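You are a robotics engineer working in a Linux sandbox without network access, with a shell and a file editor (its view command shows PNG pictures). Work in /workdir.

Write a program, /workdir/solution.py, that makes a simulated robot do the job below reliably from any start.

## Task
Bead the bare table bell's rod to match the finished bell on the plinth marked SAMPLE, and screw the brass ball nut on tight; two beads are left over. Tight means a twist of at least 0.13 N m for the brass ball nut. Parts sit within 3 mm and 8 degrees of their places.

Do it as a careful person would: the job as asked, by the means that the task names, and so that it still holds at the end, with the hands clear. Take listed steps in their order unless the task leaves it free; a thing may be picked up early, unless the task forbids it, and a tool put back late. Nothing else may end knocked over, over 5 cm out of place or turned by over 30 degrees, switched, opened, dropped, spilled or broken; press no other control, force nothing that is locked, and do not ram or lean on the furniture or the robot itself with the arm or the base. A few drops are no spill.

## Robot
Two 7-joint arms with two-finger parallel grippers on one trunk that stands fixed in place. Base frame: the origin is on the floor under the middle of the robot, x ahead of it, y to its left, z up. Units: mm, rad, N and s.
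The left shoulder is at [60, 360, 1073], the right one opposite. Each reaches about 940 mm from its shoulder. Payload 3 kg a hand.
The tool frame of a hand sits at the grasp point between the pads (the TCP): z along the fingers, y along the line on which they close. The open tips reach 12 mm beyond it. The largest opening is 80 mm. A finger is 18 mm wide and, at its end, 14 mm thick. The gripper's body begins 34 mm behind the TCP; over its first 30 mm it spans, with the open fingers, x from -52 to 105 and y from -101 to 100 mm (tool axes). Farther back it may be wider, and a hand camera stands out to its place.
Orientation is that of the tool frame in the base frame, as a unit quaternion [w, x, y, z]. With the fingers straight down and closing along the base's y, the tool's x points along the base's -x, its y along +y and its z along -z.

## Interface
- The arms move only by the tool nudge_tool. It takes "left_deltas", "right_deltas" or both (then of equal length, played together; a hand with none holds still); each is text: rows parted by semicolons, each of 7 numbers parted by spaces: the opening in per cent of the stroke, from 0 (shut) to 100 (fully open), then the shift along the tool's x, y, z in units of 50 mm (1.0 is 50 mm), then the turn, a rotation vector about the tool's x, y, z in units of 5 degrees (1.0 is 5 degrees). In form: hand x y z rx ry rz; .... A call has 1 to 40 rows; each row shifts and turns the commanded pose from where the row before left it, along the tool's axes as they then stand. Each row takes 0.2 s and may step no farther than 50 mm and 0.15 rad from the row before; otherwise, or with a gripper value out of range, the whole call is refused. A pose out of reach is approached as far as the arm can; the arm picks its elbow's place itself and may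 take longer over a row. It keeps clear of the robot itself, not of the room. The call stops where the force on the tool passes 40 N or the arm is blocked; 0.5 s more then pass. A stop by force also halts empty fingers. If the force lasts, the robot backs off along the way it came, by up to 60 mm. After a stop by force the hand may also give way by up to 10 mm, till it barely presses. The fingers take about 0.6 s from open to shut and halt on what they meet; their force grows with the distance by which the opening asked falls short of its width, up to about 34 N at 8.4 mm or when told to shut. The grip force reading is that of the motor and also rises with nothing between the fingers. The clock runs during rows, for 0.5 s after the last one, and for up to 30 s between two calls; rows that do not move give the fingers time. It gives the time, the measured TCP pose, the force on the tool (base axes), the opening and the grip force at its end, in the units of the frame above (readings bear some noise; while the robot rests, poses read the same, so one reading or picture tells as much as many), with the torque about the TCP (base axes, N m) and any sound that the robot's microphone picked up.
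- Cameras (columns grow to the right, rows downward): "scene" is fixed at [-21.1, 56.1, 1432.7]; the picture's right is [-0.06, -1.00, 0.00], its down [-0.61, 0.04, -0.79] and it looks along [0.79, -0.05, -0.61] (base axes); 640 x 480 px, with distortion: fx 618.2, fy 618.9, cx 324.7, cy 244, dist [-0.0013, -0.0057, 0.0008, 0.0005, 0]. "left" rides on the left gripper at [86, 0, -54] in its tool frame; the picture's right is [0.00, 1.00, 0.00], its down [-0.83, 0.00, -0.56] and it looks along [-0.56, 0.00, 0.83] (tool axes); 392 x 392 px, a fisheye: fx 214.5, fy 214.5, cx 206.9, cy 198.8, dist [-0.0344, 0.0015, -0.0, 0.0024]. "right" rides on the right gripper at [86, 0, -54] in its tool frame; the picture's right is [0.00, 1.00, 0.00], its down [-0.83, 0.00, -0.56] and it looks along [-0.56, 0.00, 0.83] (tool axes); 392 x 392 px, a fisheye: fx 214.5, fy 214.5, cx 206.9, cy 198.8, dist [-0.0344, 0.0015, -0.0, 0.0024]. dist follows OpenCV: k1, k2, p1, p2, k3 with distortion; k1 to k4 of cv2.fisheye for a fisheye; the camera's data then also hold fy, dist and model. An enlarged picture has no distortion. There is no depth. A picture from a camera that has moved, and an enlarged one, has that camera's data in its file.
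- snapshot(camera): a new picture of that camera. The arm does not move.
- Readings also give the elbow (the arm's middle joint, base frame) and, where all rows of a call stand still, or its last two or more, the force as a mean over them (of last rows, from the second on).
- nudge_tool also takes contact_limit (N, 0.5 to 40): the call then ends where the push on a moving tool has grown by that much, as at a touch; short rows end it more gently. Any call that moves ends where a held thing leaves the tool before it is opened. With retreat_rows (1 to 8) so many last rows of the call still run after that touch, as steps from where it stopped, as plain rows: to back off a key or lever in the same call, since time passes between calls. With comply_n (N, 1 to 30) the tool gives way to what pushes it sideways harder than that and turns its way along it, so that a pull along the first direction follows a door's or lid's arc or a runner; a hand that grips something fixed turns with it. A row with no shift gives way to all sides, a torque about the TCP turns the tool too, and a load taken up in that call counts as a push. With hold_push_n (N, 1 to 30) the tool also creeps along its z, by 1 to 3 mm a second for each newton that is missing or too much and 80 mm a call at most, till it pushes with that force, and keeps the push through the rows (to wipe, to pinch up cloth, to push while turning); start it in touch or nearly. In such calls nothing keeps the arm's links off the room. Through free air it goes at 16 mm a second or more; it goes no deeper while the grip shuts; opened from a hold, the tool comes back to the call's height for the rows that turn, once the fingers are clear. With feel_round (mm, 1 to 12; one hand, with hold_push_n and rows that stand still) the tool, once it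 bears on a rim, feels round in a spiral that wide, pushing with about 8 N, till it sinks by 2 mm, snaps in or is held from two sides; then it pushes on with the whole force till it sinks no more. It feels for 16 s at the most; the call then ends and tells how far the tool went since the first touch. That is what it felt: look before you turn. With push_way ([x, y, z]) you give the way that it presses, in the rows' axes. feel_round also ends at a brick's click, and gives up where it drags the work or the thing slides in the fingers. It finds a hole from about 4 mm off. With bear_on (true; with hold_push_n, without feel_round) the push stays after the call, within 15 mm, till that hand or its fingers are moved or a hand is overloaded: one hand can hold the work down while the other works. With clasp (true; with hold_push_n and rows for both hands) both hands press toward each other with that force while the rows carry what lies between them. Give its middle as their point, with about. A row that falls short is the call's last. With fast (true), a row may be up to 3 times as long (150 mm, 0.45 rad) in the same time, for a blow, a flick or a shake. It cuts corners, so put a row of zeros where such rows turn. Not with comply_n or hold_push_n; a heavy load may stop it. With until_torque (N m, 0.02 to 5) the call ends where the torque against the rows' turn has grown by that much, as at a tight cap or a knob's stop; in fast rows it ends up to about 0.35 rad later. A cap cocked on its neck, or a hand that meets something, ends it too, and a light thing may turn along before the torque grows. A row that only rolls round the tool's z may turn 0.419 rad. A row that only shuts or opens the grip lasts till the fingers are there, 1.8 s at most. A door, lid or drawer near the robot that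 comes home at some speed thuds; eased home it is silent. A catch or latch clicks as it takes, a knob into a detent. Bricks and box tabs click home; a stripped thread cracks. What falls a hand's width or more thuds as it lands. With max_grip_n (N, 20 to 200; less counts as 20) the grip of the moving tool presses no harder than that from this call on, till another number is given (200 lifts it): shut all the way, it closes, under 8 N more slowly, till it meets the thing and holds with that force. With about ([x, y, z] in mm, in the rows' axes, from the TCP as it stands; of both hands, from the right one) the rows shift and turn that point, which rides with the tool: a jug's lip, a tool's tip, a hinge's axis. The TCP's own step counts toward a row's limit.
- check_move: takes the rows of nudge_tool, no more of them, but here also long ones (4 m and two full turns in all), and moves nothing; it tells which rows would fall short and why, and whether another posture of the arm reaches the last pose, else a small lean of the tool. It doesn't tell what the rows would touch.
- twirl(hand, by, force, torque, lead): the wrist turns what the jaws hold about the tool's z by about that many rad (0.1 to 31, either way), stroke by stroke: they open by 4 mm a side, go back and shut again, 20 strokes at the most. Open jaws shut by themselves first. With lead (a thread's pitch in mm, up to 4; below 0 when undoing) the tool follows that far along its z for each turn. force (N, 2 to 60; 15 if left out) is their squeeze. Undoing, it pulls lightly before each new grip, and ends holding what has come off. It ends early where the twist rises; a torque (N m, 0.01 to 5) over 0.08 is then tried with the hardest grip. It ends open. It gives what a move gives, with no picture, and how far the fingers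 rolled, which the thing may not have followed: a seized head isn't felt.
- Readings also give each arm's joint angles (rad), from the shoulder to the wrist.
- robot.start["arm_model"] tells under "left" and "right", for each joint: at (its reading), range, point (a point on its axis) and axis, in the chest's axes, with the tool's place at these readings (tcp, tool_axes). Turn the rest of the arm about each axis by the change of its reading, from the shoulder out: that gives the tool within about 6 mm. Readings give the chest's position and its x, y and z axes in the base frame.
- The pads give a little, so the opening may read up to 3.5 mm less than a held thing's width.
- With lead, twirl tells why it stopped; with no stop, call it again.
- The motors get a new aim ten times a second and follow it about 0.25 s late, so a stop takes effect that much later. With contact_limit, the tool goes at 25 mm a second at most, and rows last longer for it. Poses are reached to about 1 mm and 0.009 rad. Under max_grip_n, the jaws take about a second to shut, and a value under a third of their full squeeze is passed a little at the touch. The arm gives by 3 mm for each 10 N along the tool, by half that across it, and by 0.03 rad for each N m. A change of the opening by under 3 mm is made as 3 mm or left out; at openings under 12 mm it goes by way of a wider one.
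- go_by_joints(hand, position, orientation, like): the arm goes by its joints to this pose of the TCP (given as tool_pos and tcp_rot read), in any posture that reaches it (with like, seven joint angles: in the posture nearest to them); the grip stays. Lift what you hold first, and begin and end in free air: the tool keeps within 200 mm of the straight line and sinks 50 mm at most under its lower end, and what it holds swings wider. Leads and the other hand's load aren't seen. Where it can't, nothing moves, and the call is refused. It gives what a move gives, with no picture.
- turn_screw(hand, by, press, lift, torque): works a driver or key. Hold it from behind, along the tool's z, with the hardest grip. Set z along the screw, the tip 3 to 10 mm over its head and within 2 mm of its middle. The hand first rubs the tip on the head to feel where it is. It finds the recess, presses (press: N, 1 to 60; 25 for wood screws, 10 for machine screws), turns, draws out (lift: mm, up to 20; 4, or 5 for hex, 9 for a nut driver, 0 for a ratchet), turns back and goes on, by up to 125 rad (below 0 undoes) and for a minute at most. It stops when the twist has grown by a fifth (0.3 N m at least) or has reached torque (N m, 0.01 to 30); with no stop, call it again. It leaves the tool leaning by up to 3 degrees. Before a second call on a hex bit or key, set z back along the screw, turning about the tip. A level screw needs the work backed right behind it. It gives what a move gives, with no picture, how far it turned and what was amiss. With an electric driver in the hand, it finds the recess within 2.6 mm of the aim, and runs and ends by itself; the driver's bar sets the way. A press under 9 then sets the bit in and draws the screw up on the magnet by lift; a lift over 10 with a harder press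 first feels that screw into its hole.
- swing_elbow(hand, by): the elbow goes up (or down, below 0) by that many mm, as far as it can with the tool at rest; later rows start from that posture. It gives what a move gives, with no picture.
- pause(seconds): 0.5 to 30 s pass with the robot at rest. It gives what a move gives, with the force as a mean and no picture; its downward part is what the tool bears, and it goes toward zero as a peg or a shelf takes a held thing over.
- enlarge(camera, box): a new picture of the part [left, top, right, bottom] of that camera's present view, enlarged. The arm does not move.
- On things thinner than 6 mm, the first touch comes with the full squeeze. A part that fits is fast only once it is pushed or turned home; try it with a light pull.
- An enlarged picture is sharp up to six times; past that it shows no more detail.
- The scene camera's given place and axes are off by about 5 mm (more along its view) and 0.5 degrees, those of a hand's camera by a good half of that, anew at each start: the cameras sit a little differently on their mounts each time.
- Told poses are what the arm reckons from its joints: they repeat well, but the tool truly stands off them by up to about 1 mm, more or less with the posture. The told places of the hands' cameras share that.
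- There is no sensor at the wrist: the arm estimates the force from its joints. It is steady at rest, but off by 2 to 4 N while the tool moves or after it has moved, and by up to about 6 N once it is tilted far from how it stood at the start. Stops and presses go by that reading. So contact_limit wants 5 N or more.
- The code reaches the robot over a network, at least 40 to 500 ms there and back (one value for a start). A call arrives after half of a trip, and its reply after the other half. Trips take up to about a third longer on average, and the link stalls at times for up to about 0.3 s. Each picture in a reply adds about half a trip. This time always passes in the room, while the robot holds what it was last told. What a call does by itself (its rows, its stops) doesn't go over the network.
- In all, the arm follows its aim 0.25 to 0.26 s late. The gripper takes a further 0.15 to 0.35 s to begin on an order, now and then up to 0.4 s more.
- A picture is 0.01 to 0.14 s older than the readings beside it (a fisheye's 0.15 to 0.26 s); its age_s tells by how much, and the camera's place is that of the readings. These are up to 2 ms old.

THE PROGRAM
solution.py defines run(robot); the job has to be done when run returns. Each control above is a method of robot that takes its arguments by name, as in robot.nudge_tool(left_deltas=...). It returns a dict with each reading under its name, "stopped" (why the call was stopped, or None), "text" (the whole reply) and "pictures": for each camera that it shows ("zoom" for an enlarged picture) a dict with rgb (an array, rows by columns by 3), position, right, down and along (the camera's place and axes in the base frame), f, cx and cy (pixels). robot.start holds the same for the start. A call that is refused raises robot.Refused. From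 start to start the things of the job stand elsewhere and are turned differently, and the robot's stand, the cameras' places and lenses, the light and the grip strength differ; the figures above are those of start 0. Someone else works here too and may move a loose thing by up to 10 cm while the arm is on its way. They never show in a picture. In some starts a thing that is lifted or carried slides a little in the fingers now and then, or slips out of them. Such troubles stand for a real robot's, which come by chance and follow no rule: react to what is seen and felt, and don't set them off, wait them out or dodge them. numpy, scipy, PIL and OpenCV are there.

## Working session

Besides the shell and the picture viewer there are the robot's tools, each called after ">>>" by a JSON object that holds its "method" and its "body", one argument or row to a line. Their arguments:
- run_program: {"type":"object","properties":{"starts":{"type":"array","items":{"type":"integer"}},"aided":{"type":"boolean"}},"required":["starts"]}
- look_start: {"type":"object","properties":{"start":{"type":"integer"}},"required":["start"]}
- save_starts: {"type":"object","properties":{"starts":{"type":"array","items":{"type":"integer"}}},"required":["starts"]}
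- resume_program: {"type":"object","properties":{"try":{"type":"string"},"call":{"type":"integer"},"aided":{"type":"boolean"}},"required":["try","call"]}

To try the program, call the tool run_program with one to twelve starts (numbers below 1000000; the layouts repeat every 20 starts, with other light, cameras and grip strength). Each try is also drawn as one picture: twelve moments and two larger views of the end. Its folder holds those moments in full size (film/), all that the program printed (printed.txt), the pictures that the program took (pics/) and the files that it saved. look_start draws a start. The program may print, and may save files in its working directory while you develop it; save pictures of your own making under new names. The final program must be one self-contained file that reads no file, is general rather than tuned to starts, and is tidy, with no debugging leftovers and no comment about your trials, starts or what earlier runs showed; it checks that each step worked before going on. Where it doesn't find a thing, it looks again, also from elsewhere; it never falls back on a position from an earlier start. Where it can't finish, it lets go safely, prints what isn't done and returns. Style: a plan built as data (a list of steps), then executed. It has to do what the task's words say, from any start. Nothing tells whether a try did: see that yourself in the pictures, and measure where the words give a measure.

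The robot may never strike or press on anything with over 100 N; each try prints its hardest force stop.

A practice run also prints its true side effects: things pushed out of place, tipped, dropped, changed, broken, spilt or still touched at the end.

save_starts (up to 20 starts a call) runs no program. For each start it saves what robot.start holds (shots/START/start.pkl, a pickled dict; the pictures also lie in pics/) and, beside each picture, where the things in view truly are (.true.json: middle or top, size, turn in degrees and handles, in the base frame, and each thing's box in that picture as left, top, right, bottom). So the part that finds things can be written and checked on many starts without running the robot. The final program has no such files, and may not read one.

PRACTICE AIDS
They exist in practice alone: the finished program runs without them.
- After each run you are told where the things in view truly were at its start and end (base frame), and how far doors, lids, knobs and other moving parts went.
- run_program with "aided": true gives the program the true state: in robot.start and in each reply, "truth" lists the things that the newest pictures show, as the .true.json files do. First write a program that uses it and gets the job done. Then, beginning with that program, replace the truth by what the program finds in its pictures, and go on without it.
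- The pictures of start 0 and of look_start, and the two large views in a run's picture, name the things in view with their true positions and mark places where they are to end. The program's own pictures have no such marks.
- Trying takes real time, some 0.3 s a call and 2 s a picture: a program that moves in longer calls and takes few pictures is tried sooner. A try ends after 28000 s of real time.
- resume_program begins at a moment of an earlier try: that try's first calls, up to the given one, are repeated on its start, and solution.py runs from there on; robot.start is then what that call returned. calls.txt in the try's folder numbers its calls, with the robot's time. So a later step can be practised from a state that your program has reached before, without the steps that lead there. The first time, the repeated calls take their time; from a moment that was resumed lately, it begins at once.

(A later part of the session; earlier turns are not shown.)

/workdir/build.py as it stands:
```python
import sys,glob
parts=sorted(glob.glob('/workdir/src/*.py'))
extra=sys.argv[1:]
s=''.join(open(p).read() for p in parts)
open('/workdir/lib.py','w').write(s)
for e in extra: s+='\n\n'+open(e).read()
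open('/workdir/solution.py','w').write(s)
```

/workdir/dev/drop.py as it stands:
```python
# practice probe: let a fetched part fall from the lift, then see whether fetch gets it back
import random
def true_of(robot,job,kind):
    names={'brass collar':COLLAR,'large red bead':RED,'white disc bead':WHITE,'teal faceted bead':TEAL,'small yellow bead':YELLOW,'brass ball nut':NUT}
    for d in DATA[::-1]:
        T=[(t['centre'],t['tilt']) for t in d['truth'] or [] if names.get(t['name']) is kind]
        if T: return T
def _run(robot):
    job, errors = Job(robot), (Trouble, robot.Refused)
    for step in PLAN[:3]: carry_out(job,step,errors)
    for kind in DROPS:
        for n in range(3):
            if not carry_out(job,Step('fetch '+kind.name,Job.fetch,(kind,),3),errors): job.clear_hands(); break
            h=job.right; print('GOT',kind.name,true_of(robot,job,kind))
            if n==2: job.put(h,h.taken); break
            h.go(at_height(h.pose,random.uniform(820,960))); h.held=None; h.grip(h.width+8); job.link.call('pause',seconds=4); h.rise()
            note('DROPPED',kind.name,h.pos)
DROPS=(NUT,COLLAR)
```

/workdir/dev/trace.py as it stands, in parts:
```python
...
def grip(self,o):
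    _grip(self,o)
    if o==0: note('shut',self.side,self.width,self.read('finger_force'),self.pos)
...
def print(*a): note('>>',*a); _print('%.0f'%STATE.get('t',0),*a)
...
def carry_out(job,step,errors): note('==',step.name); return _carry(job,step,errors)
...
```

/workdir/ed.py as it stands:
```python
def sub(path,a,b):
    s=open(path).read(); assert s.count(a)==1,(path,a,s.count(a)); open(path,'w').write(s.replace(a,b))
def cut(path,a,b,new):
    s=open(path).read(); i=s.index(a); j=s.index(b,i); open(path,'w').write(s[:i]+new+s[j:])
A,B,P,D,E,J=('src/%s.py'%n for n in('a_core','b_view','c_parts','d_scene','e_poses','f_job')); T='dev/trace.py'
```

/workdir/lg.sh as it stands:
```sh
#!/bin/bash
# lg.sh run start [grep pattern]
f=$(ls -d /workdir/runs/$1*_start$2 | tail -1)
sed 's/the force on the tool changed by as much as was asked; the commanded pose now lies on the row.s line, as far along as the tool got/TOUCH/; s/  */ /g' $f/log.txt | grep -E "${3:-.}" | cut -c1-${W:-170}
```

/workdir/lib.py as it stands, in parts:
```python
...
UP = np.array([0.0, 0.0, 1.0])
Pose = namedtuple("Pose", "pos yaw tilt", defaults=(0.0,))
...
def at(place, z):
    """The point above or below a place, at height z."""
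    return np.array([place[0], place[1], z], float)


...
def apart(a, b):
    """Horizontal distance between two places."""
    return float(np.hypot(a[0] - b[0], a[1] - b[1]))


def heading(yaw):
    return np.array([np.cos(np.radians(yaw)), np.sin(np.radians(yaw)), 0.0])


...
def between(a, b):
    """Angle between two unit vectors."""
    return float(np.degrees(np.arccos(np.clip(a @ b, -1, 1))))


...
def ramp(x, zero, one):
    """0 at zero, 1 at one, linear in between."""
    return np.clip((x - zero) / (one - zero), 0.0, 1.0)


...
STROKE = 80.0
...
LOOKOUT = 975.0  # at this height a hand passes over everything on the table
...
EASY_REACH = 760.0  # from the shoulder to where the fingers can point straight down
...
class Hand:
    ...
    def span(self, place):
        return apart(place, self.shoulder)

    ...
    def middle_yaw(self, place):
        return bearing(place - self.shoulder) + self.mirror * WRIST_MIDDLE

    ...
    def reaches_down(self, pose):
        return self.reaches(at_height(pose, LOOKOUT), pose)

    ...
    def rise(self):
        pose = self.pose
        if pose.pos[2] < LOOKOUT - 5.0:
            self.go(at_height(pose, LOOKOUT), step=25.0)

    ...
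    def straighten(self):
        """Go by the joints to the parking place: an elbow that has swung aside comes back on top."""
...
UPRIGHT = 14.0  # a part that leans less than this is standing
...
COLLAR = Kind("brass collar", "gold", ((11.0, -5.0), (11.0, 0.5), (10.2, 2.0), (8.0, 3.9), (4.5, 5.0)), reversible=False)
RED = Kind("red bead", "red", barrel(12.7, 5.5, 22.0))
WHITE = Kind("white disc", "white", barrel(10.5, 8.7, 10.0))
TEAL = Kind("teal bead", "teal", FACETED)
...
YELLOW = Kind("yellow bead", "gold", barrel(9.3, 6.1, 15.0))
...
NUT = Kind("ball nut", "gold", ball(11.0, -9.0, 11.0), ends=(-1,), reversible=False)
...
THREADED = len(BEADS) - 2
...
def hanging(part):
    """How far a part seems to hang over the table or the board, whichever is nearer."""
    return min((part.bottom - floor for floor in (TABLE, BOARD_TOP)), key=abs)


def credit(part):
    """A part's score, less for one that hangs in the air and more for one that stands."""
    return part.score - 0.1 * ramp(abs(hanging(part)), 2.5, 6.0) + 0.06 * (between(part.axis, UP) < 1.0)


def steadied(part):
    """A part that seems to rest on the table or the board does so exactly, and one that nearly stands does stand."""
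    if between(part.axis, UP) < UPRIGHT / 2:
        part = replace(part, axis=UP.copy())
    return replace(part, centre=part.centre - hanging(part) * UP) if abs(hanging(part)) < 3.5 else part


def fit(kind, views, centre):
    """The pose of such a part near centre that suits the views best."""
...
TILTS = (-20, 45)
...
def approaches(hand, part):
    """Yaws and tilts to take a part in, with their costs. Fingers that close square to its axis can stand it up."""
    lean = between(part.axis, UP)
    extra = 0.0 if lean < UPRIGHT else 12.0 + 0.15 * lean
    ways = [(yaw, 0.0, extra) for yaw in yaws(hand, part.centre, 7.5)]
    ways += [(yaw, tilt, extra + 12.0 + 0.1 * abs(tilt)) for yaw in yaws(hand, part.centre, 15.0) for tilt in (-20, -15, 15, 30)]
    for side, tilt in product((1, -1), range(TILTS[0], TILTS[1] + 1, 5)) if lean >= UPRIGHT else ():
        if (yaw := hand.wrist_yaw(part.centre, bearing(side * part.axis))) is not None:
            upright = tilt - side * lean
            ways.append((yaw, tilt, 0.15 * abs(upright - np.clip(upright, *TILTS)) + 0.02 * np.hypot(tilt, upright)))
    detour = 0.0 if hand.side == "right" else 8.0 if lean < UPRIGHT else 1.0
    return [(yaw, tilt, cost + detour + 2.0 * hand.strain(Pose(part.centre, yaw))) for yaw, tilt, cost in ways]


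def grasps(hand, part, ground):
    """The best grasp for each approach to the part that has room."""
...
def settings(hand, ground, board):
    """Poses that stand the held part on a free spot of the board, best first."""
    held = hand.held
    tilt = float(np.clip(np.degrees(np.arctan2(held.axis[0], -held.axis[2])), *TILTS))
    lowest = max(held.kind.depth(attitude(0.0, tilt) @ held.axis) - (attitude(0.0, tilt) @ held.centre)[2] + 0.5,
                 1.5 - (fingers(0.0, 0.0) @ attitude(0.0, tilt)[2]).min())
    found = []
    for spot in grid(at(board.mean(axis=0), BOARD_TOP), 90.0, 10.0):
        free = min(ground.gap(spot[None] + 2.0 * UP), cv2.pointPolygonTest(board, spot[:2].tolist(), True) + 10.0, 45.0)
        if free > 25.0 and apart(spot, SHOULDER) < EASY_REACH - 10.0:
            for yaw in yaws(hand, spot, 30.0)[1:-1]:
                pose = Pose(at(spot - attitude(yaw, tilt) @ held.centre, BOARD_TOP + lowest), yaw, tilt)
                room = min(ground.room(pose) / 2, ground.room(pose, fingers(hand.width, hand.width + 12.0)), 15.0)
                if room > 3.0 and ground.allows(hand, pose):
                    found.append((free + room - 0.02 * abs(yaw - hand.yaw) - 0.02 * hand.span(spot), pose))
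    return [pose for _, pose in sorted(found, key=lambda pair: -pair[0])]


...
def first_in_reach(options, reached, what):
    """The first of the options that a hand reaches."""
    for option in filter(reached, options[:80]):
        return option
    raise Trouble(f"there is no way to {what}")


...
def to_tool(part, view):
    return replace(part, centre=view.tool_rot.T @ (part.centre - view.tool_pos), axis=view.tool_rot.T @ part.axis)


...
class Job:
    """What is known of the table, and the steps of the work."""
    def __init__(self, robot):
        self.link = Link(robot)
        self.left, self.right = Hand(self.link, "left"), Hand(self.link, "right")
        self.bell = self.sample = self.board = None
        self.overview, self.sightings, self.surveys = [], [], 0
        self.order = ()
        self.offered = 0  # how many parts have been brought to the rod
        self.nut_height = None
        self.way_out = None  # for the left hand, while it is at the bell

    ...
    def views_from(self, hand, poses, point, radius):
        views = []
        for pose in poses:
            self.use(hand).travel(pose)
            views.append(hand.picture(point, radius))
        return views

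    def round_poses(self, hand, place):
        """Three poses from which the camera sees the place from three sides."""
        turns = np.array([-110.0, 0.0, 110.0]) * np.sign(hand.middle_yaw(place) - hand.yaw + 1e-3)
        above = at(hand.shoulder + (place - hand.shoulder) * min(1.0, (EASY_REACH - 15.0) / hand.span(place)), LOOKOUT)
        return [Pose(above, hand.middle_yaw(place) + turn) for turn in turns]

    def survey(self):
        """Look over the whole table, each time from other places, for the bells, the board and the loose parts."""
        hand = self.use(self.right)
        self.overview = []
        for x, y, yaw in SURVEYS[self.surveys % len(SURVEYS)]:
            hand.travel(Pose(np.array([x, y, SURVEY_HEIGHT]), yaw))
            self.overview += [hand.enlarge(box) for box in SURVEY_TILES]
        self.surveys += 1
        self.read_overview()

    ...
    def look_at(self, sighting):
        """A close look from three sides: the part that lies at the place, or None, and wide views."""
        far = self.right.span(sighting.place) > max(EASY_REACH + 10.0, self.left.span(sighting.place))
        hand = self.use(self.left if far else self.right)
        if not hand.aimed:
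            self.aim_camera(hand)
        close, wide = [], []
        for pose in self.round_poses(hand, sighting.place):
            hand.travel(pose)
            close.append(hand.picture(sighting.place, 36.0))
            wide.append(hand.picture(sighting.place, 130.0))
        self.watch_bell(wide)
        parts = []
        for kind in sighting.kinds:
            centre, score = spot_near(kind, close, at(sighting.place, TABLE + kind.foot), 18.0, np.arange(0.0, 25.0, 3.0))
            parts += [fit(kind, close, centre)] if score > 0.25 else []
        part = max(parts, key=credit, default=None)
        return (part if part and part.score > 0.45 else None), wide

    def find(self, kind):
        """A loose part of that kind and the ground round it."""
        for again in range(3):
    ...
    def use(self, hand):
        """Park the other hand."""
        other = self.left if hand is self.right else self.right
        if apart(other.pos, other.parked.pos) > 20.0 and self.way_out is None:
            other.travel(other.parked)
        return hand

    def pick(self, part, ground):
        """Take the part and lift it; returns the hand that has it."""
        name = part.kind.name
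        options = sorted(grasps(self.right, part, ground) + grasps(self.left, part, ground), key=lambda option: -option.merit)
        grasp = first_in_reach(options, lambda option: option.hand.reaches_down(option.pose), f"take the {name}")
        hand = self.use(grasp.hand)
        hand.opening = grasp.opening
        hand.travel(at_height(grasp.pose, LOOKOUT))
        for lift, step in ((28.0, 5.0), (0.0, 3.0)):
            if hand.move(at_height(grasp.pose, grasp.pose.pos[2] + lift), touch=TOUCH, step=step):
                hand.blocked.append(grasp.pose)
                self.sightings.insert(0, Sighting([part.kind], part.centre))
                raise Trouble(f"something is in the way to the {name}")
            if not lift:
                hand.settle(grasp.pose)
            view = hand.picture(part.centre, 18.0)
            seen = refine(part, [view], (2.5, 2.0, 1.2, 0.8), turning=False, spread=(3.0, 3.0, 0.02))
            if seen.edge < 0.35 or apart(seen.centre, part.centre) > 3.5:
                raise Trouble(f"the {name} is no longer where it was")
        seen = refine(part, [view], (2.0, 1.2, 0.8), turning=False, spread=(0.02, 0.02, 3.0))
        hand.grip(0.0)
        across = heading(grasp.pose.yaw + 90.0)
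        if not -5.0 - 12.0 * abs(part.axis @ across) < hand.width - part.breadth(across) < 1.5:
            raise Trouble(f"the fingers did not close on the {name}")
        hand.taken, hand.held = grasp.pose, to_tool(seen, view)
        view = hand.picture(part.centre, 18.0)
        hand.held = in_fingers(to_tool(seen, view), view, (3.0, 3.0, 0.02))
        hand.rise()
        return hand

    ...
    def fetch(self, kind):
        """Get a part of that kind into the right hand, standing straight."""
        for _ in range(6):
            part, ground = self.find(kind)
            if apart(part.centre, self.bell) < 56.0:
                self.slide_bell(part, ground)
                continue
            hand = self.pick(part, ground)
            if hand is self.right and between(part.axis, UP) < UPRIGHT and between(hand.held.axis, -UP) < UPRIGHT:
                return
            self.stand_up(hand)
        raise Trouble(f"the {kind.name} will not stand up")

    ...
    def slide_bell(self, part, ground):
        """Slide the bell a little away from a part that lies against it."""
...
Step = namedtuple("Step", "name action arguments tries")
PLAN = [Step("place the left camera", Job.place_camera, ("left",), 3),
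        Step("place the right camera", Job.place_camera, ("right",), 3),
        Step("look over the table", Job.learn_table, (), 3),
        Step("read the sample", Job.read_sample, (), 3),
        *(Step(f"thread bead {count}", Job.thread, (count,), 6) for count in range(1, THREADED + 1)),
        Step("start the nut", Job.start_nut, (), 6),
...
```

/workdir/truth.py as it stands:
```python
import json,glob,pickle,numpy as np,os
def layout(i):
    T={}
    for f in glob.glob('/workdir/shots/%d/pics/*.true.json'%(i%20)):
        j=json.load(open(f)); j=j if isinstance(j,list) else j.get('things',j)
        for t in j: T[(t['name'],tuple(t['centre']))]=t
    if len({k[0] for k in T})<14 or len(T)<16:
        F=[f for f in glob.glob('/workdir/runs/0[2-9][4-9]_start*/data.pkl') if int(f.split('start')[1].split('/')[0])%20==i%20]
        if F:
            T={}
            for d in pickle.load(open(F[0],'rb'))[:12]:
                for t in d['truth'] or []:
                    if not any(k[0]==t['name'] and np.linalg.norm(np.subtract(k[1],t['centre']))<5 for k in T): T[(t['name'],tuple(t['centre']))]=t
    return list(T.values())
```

```bash
cd /workdir && time python3 t_fit.py; python3 - <<'EOF'
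from ed import *
sub(P,"0.1 * ramp(abs(hanging(part)), 2.5, 6.0)","0.11 * ramp(abs(hanging(part)), 0.9, 2.7)")
EOF
python3 build.py dev/trace.py; python3 t_fit.py;  python3 t_nut.py 032 64 67 69 | cut -c1-60 | awk '{print $1,$2,$3,$4,$6,$7}' | paste - - -
```

```text
brass collar n16 dz 1.2 sd 0.8 max 2.9 xy max 2.1 | lean err max 6 | edge min 0.69 hole min 0.12 margin min 0.20
red bead     n21 dz -1.0 sd 0.7 max 2.3 xy max 1.9 | lean err max 3 | edge min 0.61 hole min 0.22 margin min 0.90
white disc   n25 dz -0.6 sd 0.7 max 2.8 xy max 1.6 | lean err max 1 | edge min 0.79 hole min 0.19 margin min 1.10
teal bead    n15 dz -0.3 sd 0.6 max 1.9 xy max 2.5 | lean err max 5 | edge min 0.61 hole min 0.04 margin min 0.65
yellow bead  n18 dz 0.1 sd 0.9 max 1.8 xy max 2.0 | lean err max 7 | edge min 0.75 hole min 0.07 margin min 0.55
ball nut     n16 dz -0.9 sd 0.8 max 2.0 xy max 2.1 | lean err max 0 | edge min 0.70 hole min 0.00 margin min 0.18
flip [ 0.1   0.08 -0.03  0.08  0.08  0.08  0.12  0.06  0.05  0.1   0.08  0.08  0.08  0.13  0.03]
brass collar n16 dz 1.2 sd 0.8 max 2.9 xy max 2.1 | lean err max 6 | edge min 0.69 hole min 0.12 margin min 0.29
red bead     n21 dz -1.0 sd 0.7 max 2.3 xy max 1.9 | lean err max 3 | edge min 0.61 hole min 0.22 margin min 0.90
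white disc   n25 dz -0.6 sd 0.7 max 2.8 xy max 1.6 | lean err max 1 | edge min 0.79 hole min 0.19 margin min 1.10
teal bead    n15 dz -0.3 sd 0.6 max 1.9 xy max 2.5 | lean err max 5 | edge min 0.61 hole min 0.04 margin min 0.65
yellow bead  n18 dz 0.1 sd 0.9 max 1.8 xy max 2.0 | lean err max 7 | edge min 0.74 hole min 0.07 margin min 0.49
ball nut     n16 dz -0.9 sd 0.8 max 2.0 xy max 2.1 | lean err max 0 | edge min 0.70 hole min 0.00 margin min 0.11
flip [ 0.1   0.08 -0.03  0.08  0.08  0.08  0.12  0.06  0.05  0.1   0.08  0.08  0.08  0.13  0.03]
64 #27 true 0 fit 0	64 #62 true 180 fit 179	64 #74 true 173 fit 173
64 #86 true 173 fit 172	64 #98 true 147 fit 147	64 #110 true 81 fit 78
64 #122 true 0 fit 0	64 #169 true 0 fit 0	64 #201 true 0 fit 0
64 #230 true 0 fit 0	64 #263 true 0 fit 0	67 #18 true 0 fit 0
67 #30 true 0 fit 0	67 #71 true 160 fit 160	67 #83 true 85 fit 83
67 #118 true 81 fit 66	67 #159 true 81 fit 79	69 #15 true 0 fit 0
69 #56 true 0 fit 0	69 #91 true 147 fit 147	69 #103 true 94 fit 115
69 #147 true 134 fit 138	69 #159 true 147 fit 157	69 #171 true 81 fit 78
69 #199 true 81 fit 66	69 #259 true 81 fit 79	
real	0m54.463s
user	1m38.891s
sys	0m5.738s
```

```bash
cd /workdir && python3 - <<'EOF'
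from ed import *
cut(P,"def credit(part):","def steadied",'''def credit(part):
    """A part's score, less for one that hangs in the air and more for one that stands; a nut lies higher on its round."""
    standing = (between(part.axis, UP) < 1.0) * (ramp(hanging(part), 2.0, 1.0) if part.kind is NUT else 1.0)
    return part.score - 0.1 * ramp(abs(hanging(part)), 2.5, 6.0) + 0.06 * standing


''')
cut(J,"    def pick(self, part, ground):","        hand = self.use(grasp.hand)",'''    def pick(self, part, options):
        """Take the part by the best of these grasps and lift it; returns the hand that has it."""
        name = part.kind.name
        grasp = first_in_reach(options, lambda option: option.hand.reaches_down(option.pose), f"take the {name}")
''')
sub(J,'''            if apart(part.centre, self.bell) < 56.0:
                self.slide_bell(part, ground)
                continue
            hand = self.pick(part, ground)
''','''            options = sorted(grasps(self.right, part, ground) + grasps(self.left, part, ground), key=lambda grasp: -grasp.merit)
            if apart(part.centre, self.bell) < (56.0 if options else 100.0):
                self.slide_bell(part, ground)
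                continue
            hand = self.pick(part, options)
''')
EOF
python3 build.py dev/trace.py; python3 t_nut.py 032 64 67 69 | cut -c1-60 | awk '{print $1,$2,$3,$4,$6,$7}' | paste - - - -; grep -n "" runs/031_start41/calls.txt | sed -n '684,696p' | cut -c1-150
```

```text
64 #27 true 0 fit 0	64 #62 true 180 fit 179	64 #74 true 173 fit 173	64 #86 true 173 fit 172
64 #98 true 147 fit 147	64 #110 true 81 fit 78	64 #122 true 0 fit 0	64 #169 true 0 fit 0
64 #201 true 0 fit 0	64 #230 true 0 fit 0	64 #263 true 0 fit 0	67 #18 true 0 fit 0
67 #30 true 0 fit 0	67 #71 true 160 fit 160	67 #83 true 85 fit 83	67 #118 true 81 fit 66
67 #159 true 81 fit 79	69 #15 true 0 fit 0	69 #56 true 0 fit 0	69 #91 true 147 fit 147
69 #103 true 94 fit 115	69 #147 true 134 fit 138	69 #159 true 147 fit 157	69 #171 true 81 fit 78
69 #199 true 81 fit 66	69 #259 true 81 fit 79		
684:684 913.8 s pause
685:685 913.8 s enlarge
686:686 915.0 s nudge_tool
687:687 916.4 s pause
688:688 916.4 s enlarge
689:689 917.9 s nudge_tool
690:690 918.8 s nudge_tool
691:691 920.5 s nudge_tool
692:692 920.6 s check_move
693:693 922.0 s nudge_tool
694:694 923.3 s pause
695:695 923.4 s enlarge
696:696 923.5 s enlarge
```

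```bash
cd /workdir && cat > dev/resume_nut.py <<'EOF'
# practice probe: go on from a moment where all beads are on
def _run(robot):
    pics={s:robot.snapshot(camera=s)['pictures'][s] for s in ('left','right')}
    robot.start=dict(robot.start,pictures=pics)
    job, errors = Job(robot), (Trouble, robot.Refused)
    job.right.grip(STROKE); job.right.rise(); job.right.straighten()
    job.offered=THREADED
    undone = list(dropwhile(lambda step: carry_out(job, step, errors), PLAN[:4]+PLAN[10:]))
    carry_out(job, Step("take the hands away", Job.park, (), 3), errors)
    print("Not done: " + "; ".join(step.name for step in undone) if undone else "The bell is beaded and its nut is tight.")
EOF
python3 build.py dev/trace.py dev/resume_nut.py
```

```text
(no output)
```

>>> {"method": "resume_program", "body": {
  "try": "031_start41",
  "call": 691,
  "aided": true
}}

```text
start 41: the program ran to its end; ended at 2755 s after 1287 calls; force stops 0; side effects: none; picture: runs/033_start41/film.png
truly, at the start (base frame, mm): bare table bell middle [545.0, -209.0, 835.0], turned -2.0 degrees; brass collar middle [582.0, 65.0, 765.0], turned -33.0 degrees; large red bead middle [676.0, 56.0, 771.0], turned -41.0 degrees; white disc bead middle [478.0, 75.0, 765.0], turned 37.0 degrees; teal faceted bead middle [712.0, -77.0, 770.0], turned -78.0 degrees; white disc bead middle [653.0, -137.0, 773.0], turned -34.0 degrees; small yellow bead middle [521.0, -55.0, 775.0], turned -90.0 degrees; brass ball nut middle [474.0, -85.0, 770.0], turned 40.0 degrees; finished sample bell middle [598.0, -351.0, 868.0], turned -93.0 degrees; sample plinth middle [598.0, -351.0, 773.0], turned -93.0 degrees; small blue bead middle [521.0, -109.0, 775.0], turned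 -90.0 degrees; trinket dish middle [755.0, -245.0, 772.0], turned -90.0 degrees; purple faceted bead middle [575.0, -1.0, 778.0], turned -90.0 degrees; gift tag middle [780.0, -362.0, 760.0], turned 0.0 degrees; green bead board middle [575.0, -55.0, 764.0], turned -90.0 degrees; trinket dish middle [755.0, -125.0, 772.0], turned -90.0 degrees
truly, at the end (base frame, mm): bare table bell middle [566.0, -189.0, 835.0], turned -6.0 degrees; brass collar middle [566.0, -188.0, 821.0], turned -166.0 degrees; large red bead middle [567.0, -189.0, 837.0], turned 5.0 degrees; white disc bead middle [567.0, -189.0, 853.0], turned 107.0 degrees; teal faceted bead middle [567.0, -189.0, 868.0], turned -126.0 degrees; white disc bead middle [567.0, -189.0, 883.0], turned 38.0 degrees; small yellow bead middle [567.0, -189.0, 895.0], turned -15.0 degrees; brass ball nut middle [566.0, -189.0, 913.0], turned 143.0 degrees; finished sample bell middle [598.0, -351.0, 868.0], turned -93.0 degrees; sample plinth middle [598.0, -351.0, 773.0], turned -93.0 degrees
truly, parts that move: kitchen scale tare button slides from 0 (shut) to 2 (open) mm: -0 at the start, -0 to -0 on the way, -0 at the end
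1000 The sample has, from the bottom: brass collar, red bead, white disc, teal bead, white disc, yellow bead
1196 start the nut: the right hand was stopped: stopped in row 4 (right hand): the held thing left the tool; the commanded pose is now the measured one
1421 start the nut: the ball nut does not go on the rod
1661 start the nut: the right hand was stopped: stopped in row 8 (right hand): the held thing left the tool; the commanded pose is now the measured one
1787 start the nut: the ball nut does not go on the rod
2367 start the nut: the ball nut will not stand up
2755 The bell is beaded and its nut is tight.
```

```bash
cd /workdir && W=175 ./lg.sh 033 41 'look_at ball nut.*e0\.[6-9]|>>|first_in|in_fingers|STOP|shut|SOUND|offer|find_rod <' | head -90
```

```text
1000.3 #18 >> The sample has, from the bottom: brass collar, red bead, white disc, teal bead, white disc, yellow bead
1016.3 #24 fit <look_at ball nut c[ 519.88 -240.86 770.09] a[-0. -0. 1.] lean0 e0.79 h0.00 
1051.7 #32 first_in_reach <hold_bell [P([ 552.26 -184.44 1015. ] y80 t77), P([ 552.26 -184.44 811. ] y80 t77), P([ 548.61 -205.12 811. ] y80 t77)] 
1071.6 #32 shut left 45.1 31.7 [ 548.09 -204.64 811.07]
1101.0 #38 fit <look_at ball nut c[ 520.39 -240.78 770.21] a[ 0. -0. 1.] lean0 e0.83 h0.00 
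1101.0 #38 first_in_reach <pick [-2.32, right, P([ 520.38 -242.5 775.42] y90 t-15), 31.90] 
1122.5 #40 shut right 20.7 30.9 [ 520.57 -242.42 775.59]
1123.9 #41 in_fingers <pick ball nut c[-0.37 -0.15 5.64] a[-0.25 -0. -0.97] lean15 e0.93 h0.00 
1141.6 #44 first_in_reach <stand_up P([534.53 -55.43 783.39] y-42 t-15) 
1171.3 #50 fit <look_at ball nut c[535.65 -55.39 777.88] a[ 0. -0. 1.] lean0 e0.82 h0.00 
1171.3 #50 first_in_reach <pick [13.84, right, P([535.65 -55.39 781.5 ] y160 t0), 31.90] (1.6s)
1193.4 #52 shut right 20.7 31.4 [534.94 -55.81 780.6 ]
1194.8 #53 in_fingers <pick ball nut c[ 0.11 -0.07 2.33] a[-0. -0. -1.] lean0 e0.95 h0.00 
1196.1 #53 STOP nudge_tool stopped in row 4 (right hand): the held thing left the tool; the commanded pose is now the measured one [534.6, -55.4, 862.6] [380.4, 519.7, 1078.3]
1196.1 #53 >> start the nut: the right hand was stopped: stopped in row 4 (right hand): the held thing left the tool; the commanded pose is now the measured one
1281.0 #79 fit <look_at ball nut c[539.97 -91.83 778.27] a[-0.04 0.51 -0.86] lean31 e0.85 h0.25 
1281.0 #79 first_in_reach <pick [-11.71, right, P([539.45 -85.84 784.96] y95 t45), 31.90] 
1311.8 #81 shut right 20.5 30.9 [539.29 -85.8 785.54]
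1313.2 #82 in_fingers <pick ball nut c[0.4 0.08 7.77] a[-0.97 0.01 0.24] lean76 e0.84 h0.28 
1330.9 #85 first_in_reach <stand_up P([534.01 -55.27 786.94] y-42 t-20) 
1359.8 #91 fit <look_at ball nut c[536.65 -58.32 778. ] a[ 0. -0. 1.] lean0 e0.82 h0.00 
1359.8 #91 first_in_reach <pick [13.84, right, P([536.65 -58.32 781.5 ] y160 t0), 31.90] (1.5s)
1377.7 #93 shut right 20.5 30.6 [536.59 -58.15 781.38]
1379.0 #94 in_fingers <pick ball nut c[ 0.12 -0.04 3.28] a[-0. -0. -1.] lean1 e0.98 h0.00 
1393.9 #97 find_rod <sight_rod [ 565.14 -190.13 910.51] 
1393.9 #97 in_fingers <offer ball nut c[ 0.1 -0.04 3.12] a[-0. -0. -1.] lean1 e0.88 h0.00 
1399.1 #97 STOP nudge_tool stopped in row 5 (right hand): TOUCH [564.5, -190.7, 924.7] [380.2, 519.7, 1078.3] [-0.7, 0.1, 0.2] [0.1, -1.5, 0.2]
1405.1 #97 STOP nudge_tool stopped in row 4 (right hand): TOUCH [563.7, -191.7, 924.6] [380.2, 519.7, 1078.3] [-0.8, 0.0, -0.6] [0.2, -1.5, 0.1]
1409.8 #97 STOP nudge_tool stopped in row 6 (right hand): TOUCH [565.4, -189.5, 924.7] [380.2, 519.7, 1078.3] [-0.8, -0.7, 1.3] [-0.2, -1.5, 0.3]
1416.4 #97 STOP nudge_tool stopped in row 4 (right hand): TOUCH [562.0, -192.1, 924.5] [380.2, 519.7, 1078.4] [-1.7, -0.9, 0.1] [-0.4, -0.9, 0.5]
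1420.2 #97 STOP nudge_tool stopped in row 5 (right hand): TOUCH [567.1, -188.4, 924.4] [380.2, 519.7, 1078.3] [-1.6, -0.8, -0.7] [-0.6, -0.6, 0.3]
1421.0 #97 >> start the nut: the ball nut does not go on the rod
1477.0 #108 fit <look_at ball nut c[552.91 -72.76 778.31] a[-0.34 -0.08 -0.94] lean20 e0.85 h0.26 
1477.0 #108 first_in_reach <pick [-16.30, right, P([556.68 -71.92 784.49] y13 t35), 31.90] 
1502.9 #110 shut right 20.5 30.8 [557.45 -72.81 785.41]
1504.3 #111 in_fingers <pick ball nut c[-0.25 -0.01 7.61] a[-0.25 0. 0.97] lean15 e0.91 h0.21 
1520.9 #114 first_in_reach <stand_up P([538.45 -45.87 786.56] y198 t-20) 
1559.6 #120 fit <look_at ball nut c[535.51 -49.85 779.06] a[-0.54 -0.03 -0.84] lean33 e0.84 h0.26 
1559.6 #120 first_in_reach <pick [-1.41, right, P([533.74 -49.96 783.85] y3 t-20), 31.90] (1.7s)
1582.4 #122 shut right 20.9 31.7 [533.53 -49.44 783. ]
1583.8 #123 in_fingers <pick ball nut c[-0.15 0.02 4.65] a[0.8 0. 0.6] lean53 e0.99 h0.00 
1600.0 #126 first_in_reach <stand_up P([532.65 -56.04 784.35] y168 t45) 
1630.8 #132 fit <look_at ball nut c[531.43 -68.48 778.51] a[ 0.86 -0.32 0.4 ] lean67 e0.87 h0.00 
1630.8 #132 first_in_reach <pick [8.24, right, P([531.43 -68.48 781.96] y160 t0), 27.90] 
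1657.8 #134 shut right 20.7 30.7 [531.53 -68.63 782.07]
1659.1 #135 in_fingers <pick ball nut c[ 0.18 -0.13 3.29] a[ 0.92 0. -0.4 ] lean66 e0.92 h0.00 
1661.2 #135 STOP nudge_tool stopped in row 8 (right hand): the held thing left the tool; the commanded pose is now the measured one [530.2, -68.9, 953.1] [380.3, 519.7, 1078.3
1661.2 #135 SOUND ['heard: thud']
1661.2 #135 >> start the nut: the right hand was stopped: stopped in row 8 (right hand): the held thing left the tool; the commanded pose is now the measured one
1726.1 #154 fit <look_at ball nut c[562.55 -96.92 778.58] a[-0. 0. 1.] lean0 e0.85 h0.00 
1726.1 #154 first_in_reach <pick [13.40, right, P([562.55 -96.92 781.5 ] y50 t0), 31.90] 
1747.0 #156 shut right 20.5 31.4 [562.73 -97.07 781.81]
1748.3 #157 in_fingers <pick ball nut c[ 0.13 -0.05 3. ] a[ 0.01 -0. -1. ] lean0 e0.99 h0.00 
1762.6 #160 find_rod <sight_rod [ 565.22 -190.18 910.66] 
1762.6 #160 in_fingers <offer ball nut c[ 0.11 -0.05 2.91] a[ 0.01 -0. -1. ] lean0 e0.84 h0.00 
1766.2 #160 STOP nudge_tool stopped in row 4 (right hand): TOUCH [564.1, -190.4, 925.0] [380.3, 519.5, 1078.4] [-1.0, 0.0, 0.8] [-0.3, -1.4, -0.1]
1769.1 #160 STOP nudge_tool stopped in row 4 (right hand): TOUCH [562.8, -191.4, 924.9] [380.3, 519.5, 1078.4] [-1.4, 0.5, 0.1] [-0.1, -1.7, -0.4]
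1772.1 #160 STOP nudge_tool stopped in row 5 (right hand): TOUCH [565.1, -189.3, 924.9] [380.3, 519.5, 1078.4] [-2.0, -0.7, -0.7] [-0.1, -1.7, -0.5]
1779.3 #160 STOP nudge_tool stopped in row 5 (right hand): TOUCH [562.1, -192.6, 924.7] [380.3, 519.5, 1078.4] [-1.7, 0.6, 0.6] [0.2, -1.8, -0.8]
1786.2 #160 STOP nudge_tool stopped in row 5 (right hand): TOUCH [566.9, -188.5, 924.5] [380.3, 519.5, 1078.4] [-1.5, 0.9, -0.6] [0.2, -2.3, -1.0]
1787.0 #160 >> start the nut: the ball nut does not go on the rod
1895.3 #185 fit <look_at ball nut c[537.76 -75.41 778.11] a[ 0.45 -0.37 -0.81] lean36 e0.85 h0.23 
1895.3 #185 first_in_reach <pick [-14.34, right, P([535.73 -73.73 788.5 ] y140 t-15), 27.90] (1.7s)
1923.1 #187 shut right 20.5 31.3 [536.1 -74.26 788.47]
1924.5 #188 in_fingers <pick ball nut c[ 4.39 -0.04 9.1 ] a[0.77 0. 0.64] lean50 e0.97 h0.00 
1940.8 #191 first_in_reach <stand_up P([595.09 -94.79 784.35] y12 t45) 
1972.3 #197 fit <look_at ball nut c[565.84 -96.41 778.43] a[ 0.27 0.13 -0.95] lean18 e0.87 h0.14 
1972.3 #197 first_in_reach <pick [-6.19, right, P([569.33 -94.72 784.49] y26 t35), 31.90] 
1997.4 #199 shut right 20.7 31.1 [568.69 -94.39 785.55]
1998.7 #200 in_fingers <pick ball nut c[-0.72 0.13 6.89] a[-0.8 -0. 0.61] lean53 e0.93 h-0.00 
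2015.7 #203 first_in_reach <stand_up P([538.58 -45.67 785.73] y198 t-20) 
2045.1 #209 fit <look_at ball nut c[517.09 -52.36 778.25] a[ 0.24 0.19 -0.95] lean18 e0.86 h0.19 
2045.1 #209 first_in_reach <pick [-5.78, right, P([518.49 -51.24 783.85] y219 t-20), 31.90] (2.6s)
2074.6 #211 shut right 20.9 31.1 [518.72 -51.29 783.99]
2075.9 #212 in_fingers <pick ball nut c[0.1 0.08 5.44] a[0.61 0. 0.79] lean38 e0.93 h0.00 
2092.0 #215 first_in_reach <stand_up P([589.6 -96.04 784.35] y12 t45) 
2123.7 #221 fit <look_at ball nut c[590.63 -99.86 778.4 ] a[-0.88 -0.32 0.35] lean70 e0.88 h0.00 
2123.7 #221 first_in_reach <pick [6.81, right, P([590.63 -99.86 782. ] y20 t0), 31.90] 
2149.2 #223 shut right 20.7 31.1 [591.43 -99.46 782.35]
2150.6 #224 in_fingers <pick ball nut c[ 0.97 -0.12 3.62] a[ 0.94 0. -0.34] lean70 e0.98 h0.00 
2167.2 #227 first_in_reach <stand_up P([532.55 -56.17 784.35] y168 t45) 
2236.9 #247 fit <look_at ball nut c[565.88 -73.02 778.35] a[-0.51 0.19 -0.84] lean33 e0.85 h0.25 
2236.9 #247 first_in_reach <pick [-3.15, right, P([564.21 -72.41 783.85] y-20 t-20), 31.90] (2.0s)
2256.8 #249 shut right 20.7 30.9 [563.87 -72.34 783.59]
2258.2 #250 in_fingers <pick ball nut c[-0.19 -0.11 4.98] a[ 0.8 -0. 0.6] lean53 e0.93 h0.00 
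2273.9 #253 first_in_reach <stand_up P([532.42 -56.12 784.35] y168 t45) 
2304.6 #259 fit <look_at ball nut c[534.63 -58.22 778.27] a[ 0.95 -0.25 0.18] lean80 e0.86 h0.00 
2304.6 #259 first_in_reach <pick [6.86, right, P([536.35 -58.67 783.85] y165 t-20), 31.90] (2.0s)
2332.3 #261 shut right 20.9 30.8 [536.18 -59.06 783.89]
2333.6 #262 in_fingers <pick ball nut c[0.42 0.07 5.14] a[ 0.87 0. -0.5 ] lean60 e0.99 h0.00 
```

```bash
cd /workdir && python3 - <<'EOF'
from ed import *
cut(J,"    def round_poses(self, hand, place):","    def survey(self):",'''    def round_poses(self, hand, place, back=0.0):
        """Three poses from which the camera sees the place from three sides, the hand standing so far back."""
        poses = []
        for turn in np.array([-110.0, 0.0, 110.0]) * np.sign(hand.middle_yaw(place) - hand.yaw + 1e-3):
            yaw = hand.middle_yaw(place) + turn
            spot = place - back * heading(yaw)
            spot = hand.shoulder + (spot - hand.shoulder) * min(1.0, (EASY_REACH - 15.0) / hand.span(spot))
            poses.append(Pose(at(spot, LOOKOUT), yaw))
        return poses

''')
sub(J,'''        part = max(parts, key=credit, default=None)
''','''        part = max(parts, key=credit, default=None)
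        if part and part.kind is NUT and self.nut_lifted:  # only from low down does a nut show which way its flat faces
            close += self.views_from(hand, self.round_poses(hand, part.centre, 170.0), part.centre, 20.0)
            part = fit(NUT, close, part.centre)
''')
sub(J,'''        self.nut_height = None
''','''        self.nut_lifted, self.nut_height = False, None
''')
sub(J,'''        hand.taken, hand.held = grasp.pose, to_tool(seen, view)
''','''        hand.taken, hand.held = grasp.pose, to_tool(seen, view)
        self.nut_lifted |= part.kind is NUT
''')
sub(E,"0.15 * abs(upright - np.clip(upright, *TILTS))","0.3 * abs(upright - np.clip(upright, *TILTS))")
sub(E,"extra = 0.0 if lean < UPRIGHT else 12.0 + 0.15 * lean","extra = 0.0 if lean < UPRIGHT else 12.0 + 0.3 * lean")
sub(E,'''    tilt = float(np.clip(np.degrees(np.arctan2(held.axis[0], -held.axis[2])), *TILTS))
''','''    upright = np.degrees(np.arctan2(held.axis[0], -held.axis[2]))
    tilt = float(np.clip(upright, *TILTS))
    if held.kind is NUT and 28.0 < abs(upright - tilt) < 80.0:  # it would roll off, where on its side it rests
        tilt = float(np.clip(upright - 80.0 * np.sign(upright), *TILTS))
''')
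EOF
cp t_gr.py /tmp/t_gr_old.py; cat t_gr.py | head -40; python3 t_gr.py > /tmp/gr_old.txt; python3 build.py dev/trace.py; python3 t_gr.py > /tmp/gr_new.txt; diff /tmp/gr_old.txt /tmp/gr_new.txt
```

```text
"""grasp choices in all layouts, from the truth (no clutter)"""
from truth import layout
from dl import *
from lib import *
import time
class R:
    start={'pictures':{'left':None,'right':None}}
link=Link(R); H=[Hand(link,s) for s in('right','left')]
for i in range(20):
    L=layout(i); g=lambda n:[t for t in L if t['name']==n][0]
    if not all(any(t['name']==n for t in L) for n in('green bead board','bare table bell','finished sample bell')): print(i,'?'); continue
    b=g('green bead board'); board=cv2.boxPoints((tuple(b['centre'][:2]),(165,165),b.get('turn',b.get('yaw',0))))
    bells=(at(g('bare table bell')['centre'],TABLE),at(g('finished sample bell')['centre'],PLINTH_TOP)); out=[]
    for t in L:
        if t['name'] in KN and 'purple' not in t['name'] and 'blue' not in t['name']:
            k=KN[t['name']]; c=np.array(t['centre'],float)-(k is NUT)*UP; tl=min(t['tilt'],180-t['tilt'])
            p=steadied(Part(k,c,np.array([np.sin(np.radians(tl)),0,np.cos(np.radians(tl))])))
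            t0=time.time(); G=Ground(c,200.,board,bells); O=sorted(grasps(H[0],p,G)+grasps(H[1],p,G),key=lambda o:-o.merit)
            o=O[0]
            if o.merit<8 or o.hand.side=='left' or o.pose.tilt: out.append('%s(%d) %s y%.0f t%d m%.0f d%s'%(k.name.split()[0],tl,o.hand.side[0],o.pose.yaw-o.hand.middle_yaw(c),o.pose.tilt,o.merit,(attitude(o.pose.yaw,o.pose.tilt).T@(p.centre-o.pose.pos))[::2].round(1)))
    print(i,'%.1fs'%(time.time()-t0),'; '.join(out))
print(b)
1,2c1,2
< 0 1.1s red(0) l y68 t0 m6 d[0. 3.]
< 1 2.0s teal(90) r y112 t-15 m7 d[-0.   5.3]
---
> 0 1.0s red(0) l y68 t0 m6 d[0. 3.]
> 1 1.8s teal(90) r y112 t-15 m2 d[-0.   5.3]
5,7c5,7
< 4 1.4s 
< 5 1.7s red(0) l y68 t0 m6 d[0. 3.]; yellow(73) r y96 t-20 m10 d[-0.   6.9]
< 6 0.8s 
---
> 4 1.3s 
> 5 1.6s red(0) l y68 t0 m6 d[0. 3.]; yellow(73) r y96 t-20 m9 d[-0.   6.9]
> 6 0.7s 
9,10c9,10
< 8 1.4s red(0) l y68 t0 m6 d[0. 3.]
< 9 1.3s red(0) l y60 t0 m6 d[0. 3.]
---
> 8 1.3s red(0) l y68 t0 m6 d[0. 3.]
> 9 1.2s red(0) l y60 t0 m6 d[0. 3.]
12,14c12,14
< 11 1.0s red(0) l y52 t0 m6 d[0. 3.]; teal(0) l y60 t0 m6 d[0.  3.5]; white(48) r y106 t10 m-1 d[-5.   4.3]
< 12 0.3s red(0) l y68 t0 m6 d[0. 3.]; teal(0) r y-75 t-15 m0 d[0.  5.6]; white(55) r y-30 t0 m-37 d[0.  7.5]
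< 13 0.5s brass(30) r y8 t0 m-14 d[-5.   3.7]; red(0) l y52 t0 m6 d[0. 3.]; white(0) l y-15 t0 m5 d[0.  8.5]; yellow(61) r y86 t-15 m9 d[0.  6.2]; ball(0) l y-68 t0 m4 d[0.  4.5]
---
> 11 1.0s red(0) l y52 t0 m6 d[0. 3.]; teal(0) l y60 t0 m6 d[0.  3.5]; white(48) r y106 t10 m-3 d[-5.   4.3]
> 12 0.3s red(0) l y68 t0 m6 d[0. 3.]; teal(0) r y-75 t-15 m0 d[0.  5.6]; white(55) r y-30 t0 m-45 d[0.  7.5]
> 13 0.4s brass(30) r y-82 t10 m-18 d[-0.   8.5]; red(0) l y52 t0 m6 d[0. 3.]; white(0) l y-15 t0 m5 d[0.  8.5]; yellow(61) r y86 t-15 m9 d[0.  6.2]; ball(0) l y-68 t0 m4 d[0.  4.5]
20c20
< 19 1.8s 
---
> 19 1.6s 
```

```bash
cd /workdir && python3 - <<'EOF'
from ed import *
sub(E,"12.0 + 0.3 * lean","12.0 + 0.15 * lean")
sub('dev/drop.py',"DROPS=(NUT,COLLAR)","DROPS=(RED,WHITE,TEAL,YELLOW,NUT)")
sub('dev/drop.py',"random.uniform(820,960)","random.uniform(850,970)")
EOF
python3 build.py dev/trace.py dev/drop.py
```

```text
(no output)
```

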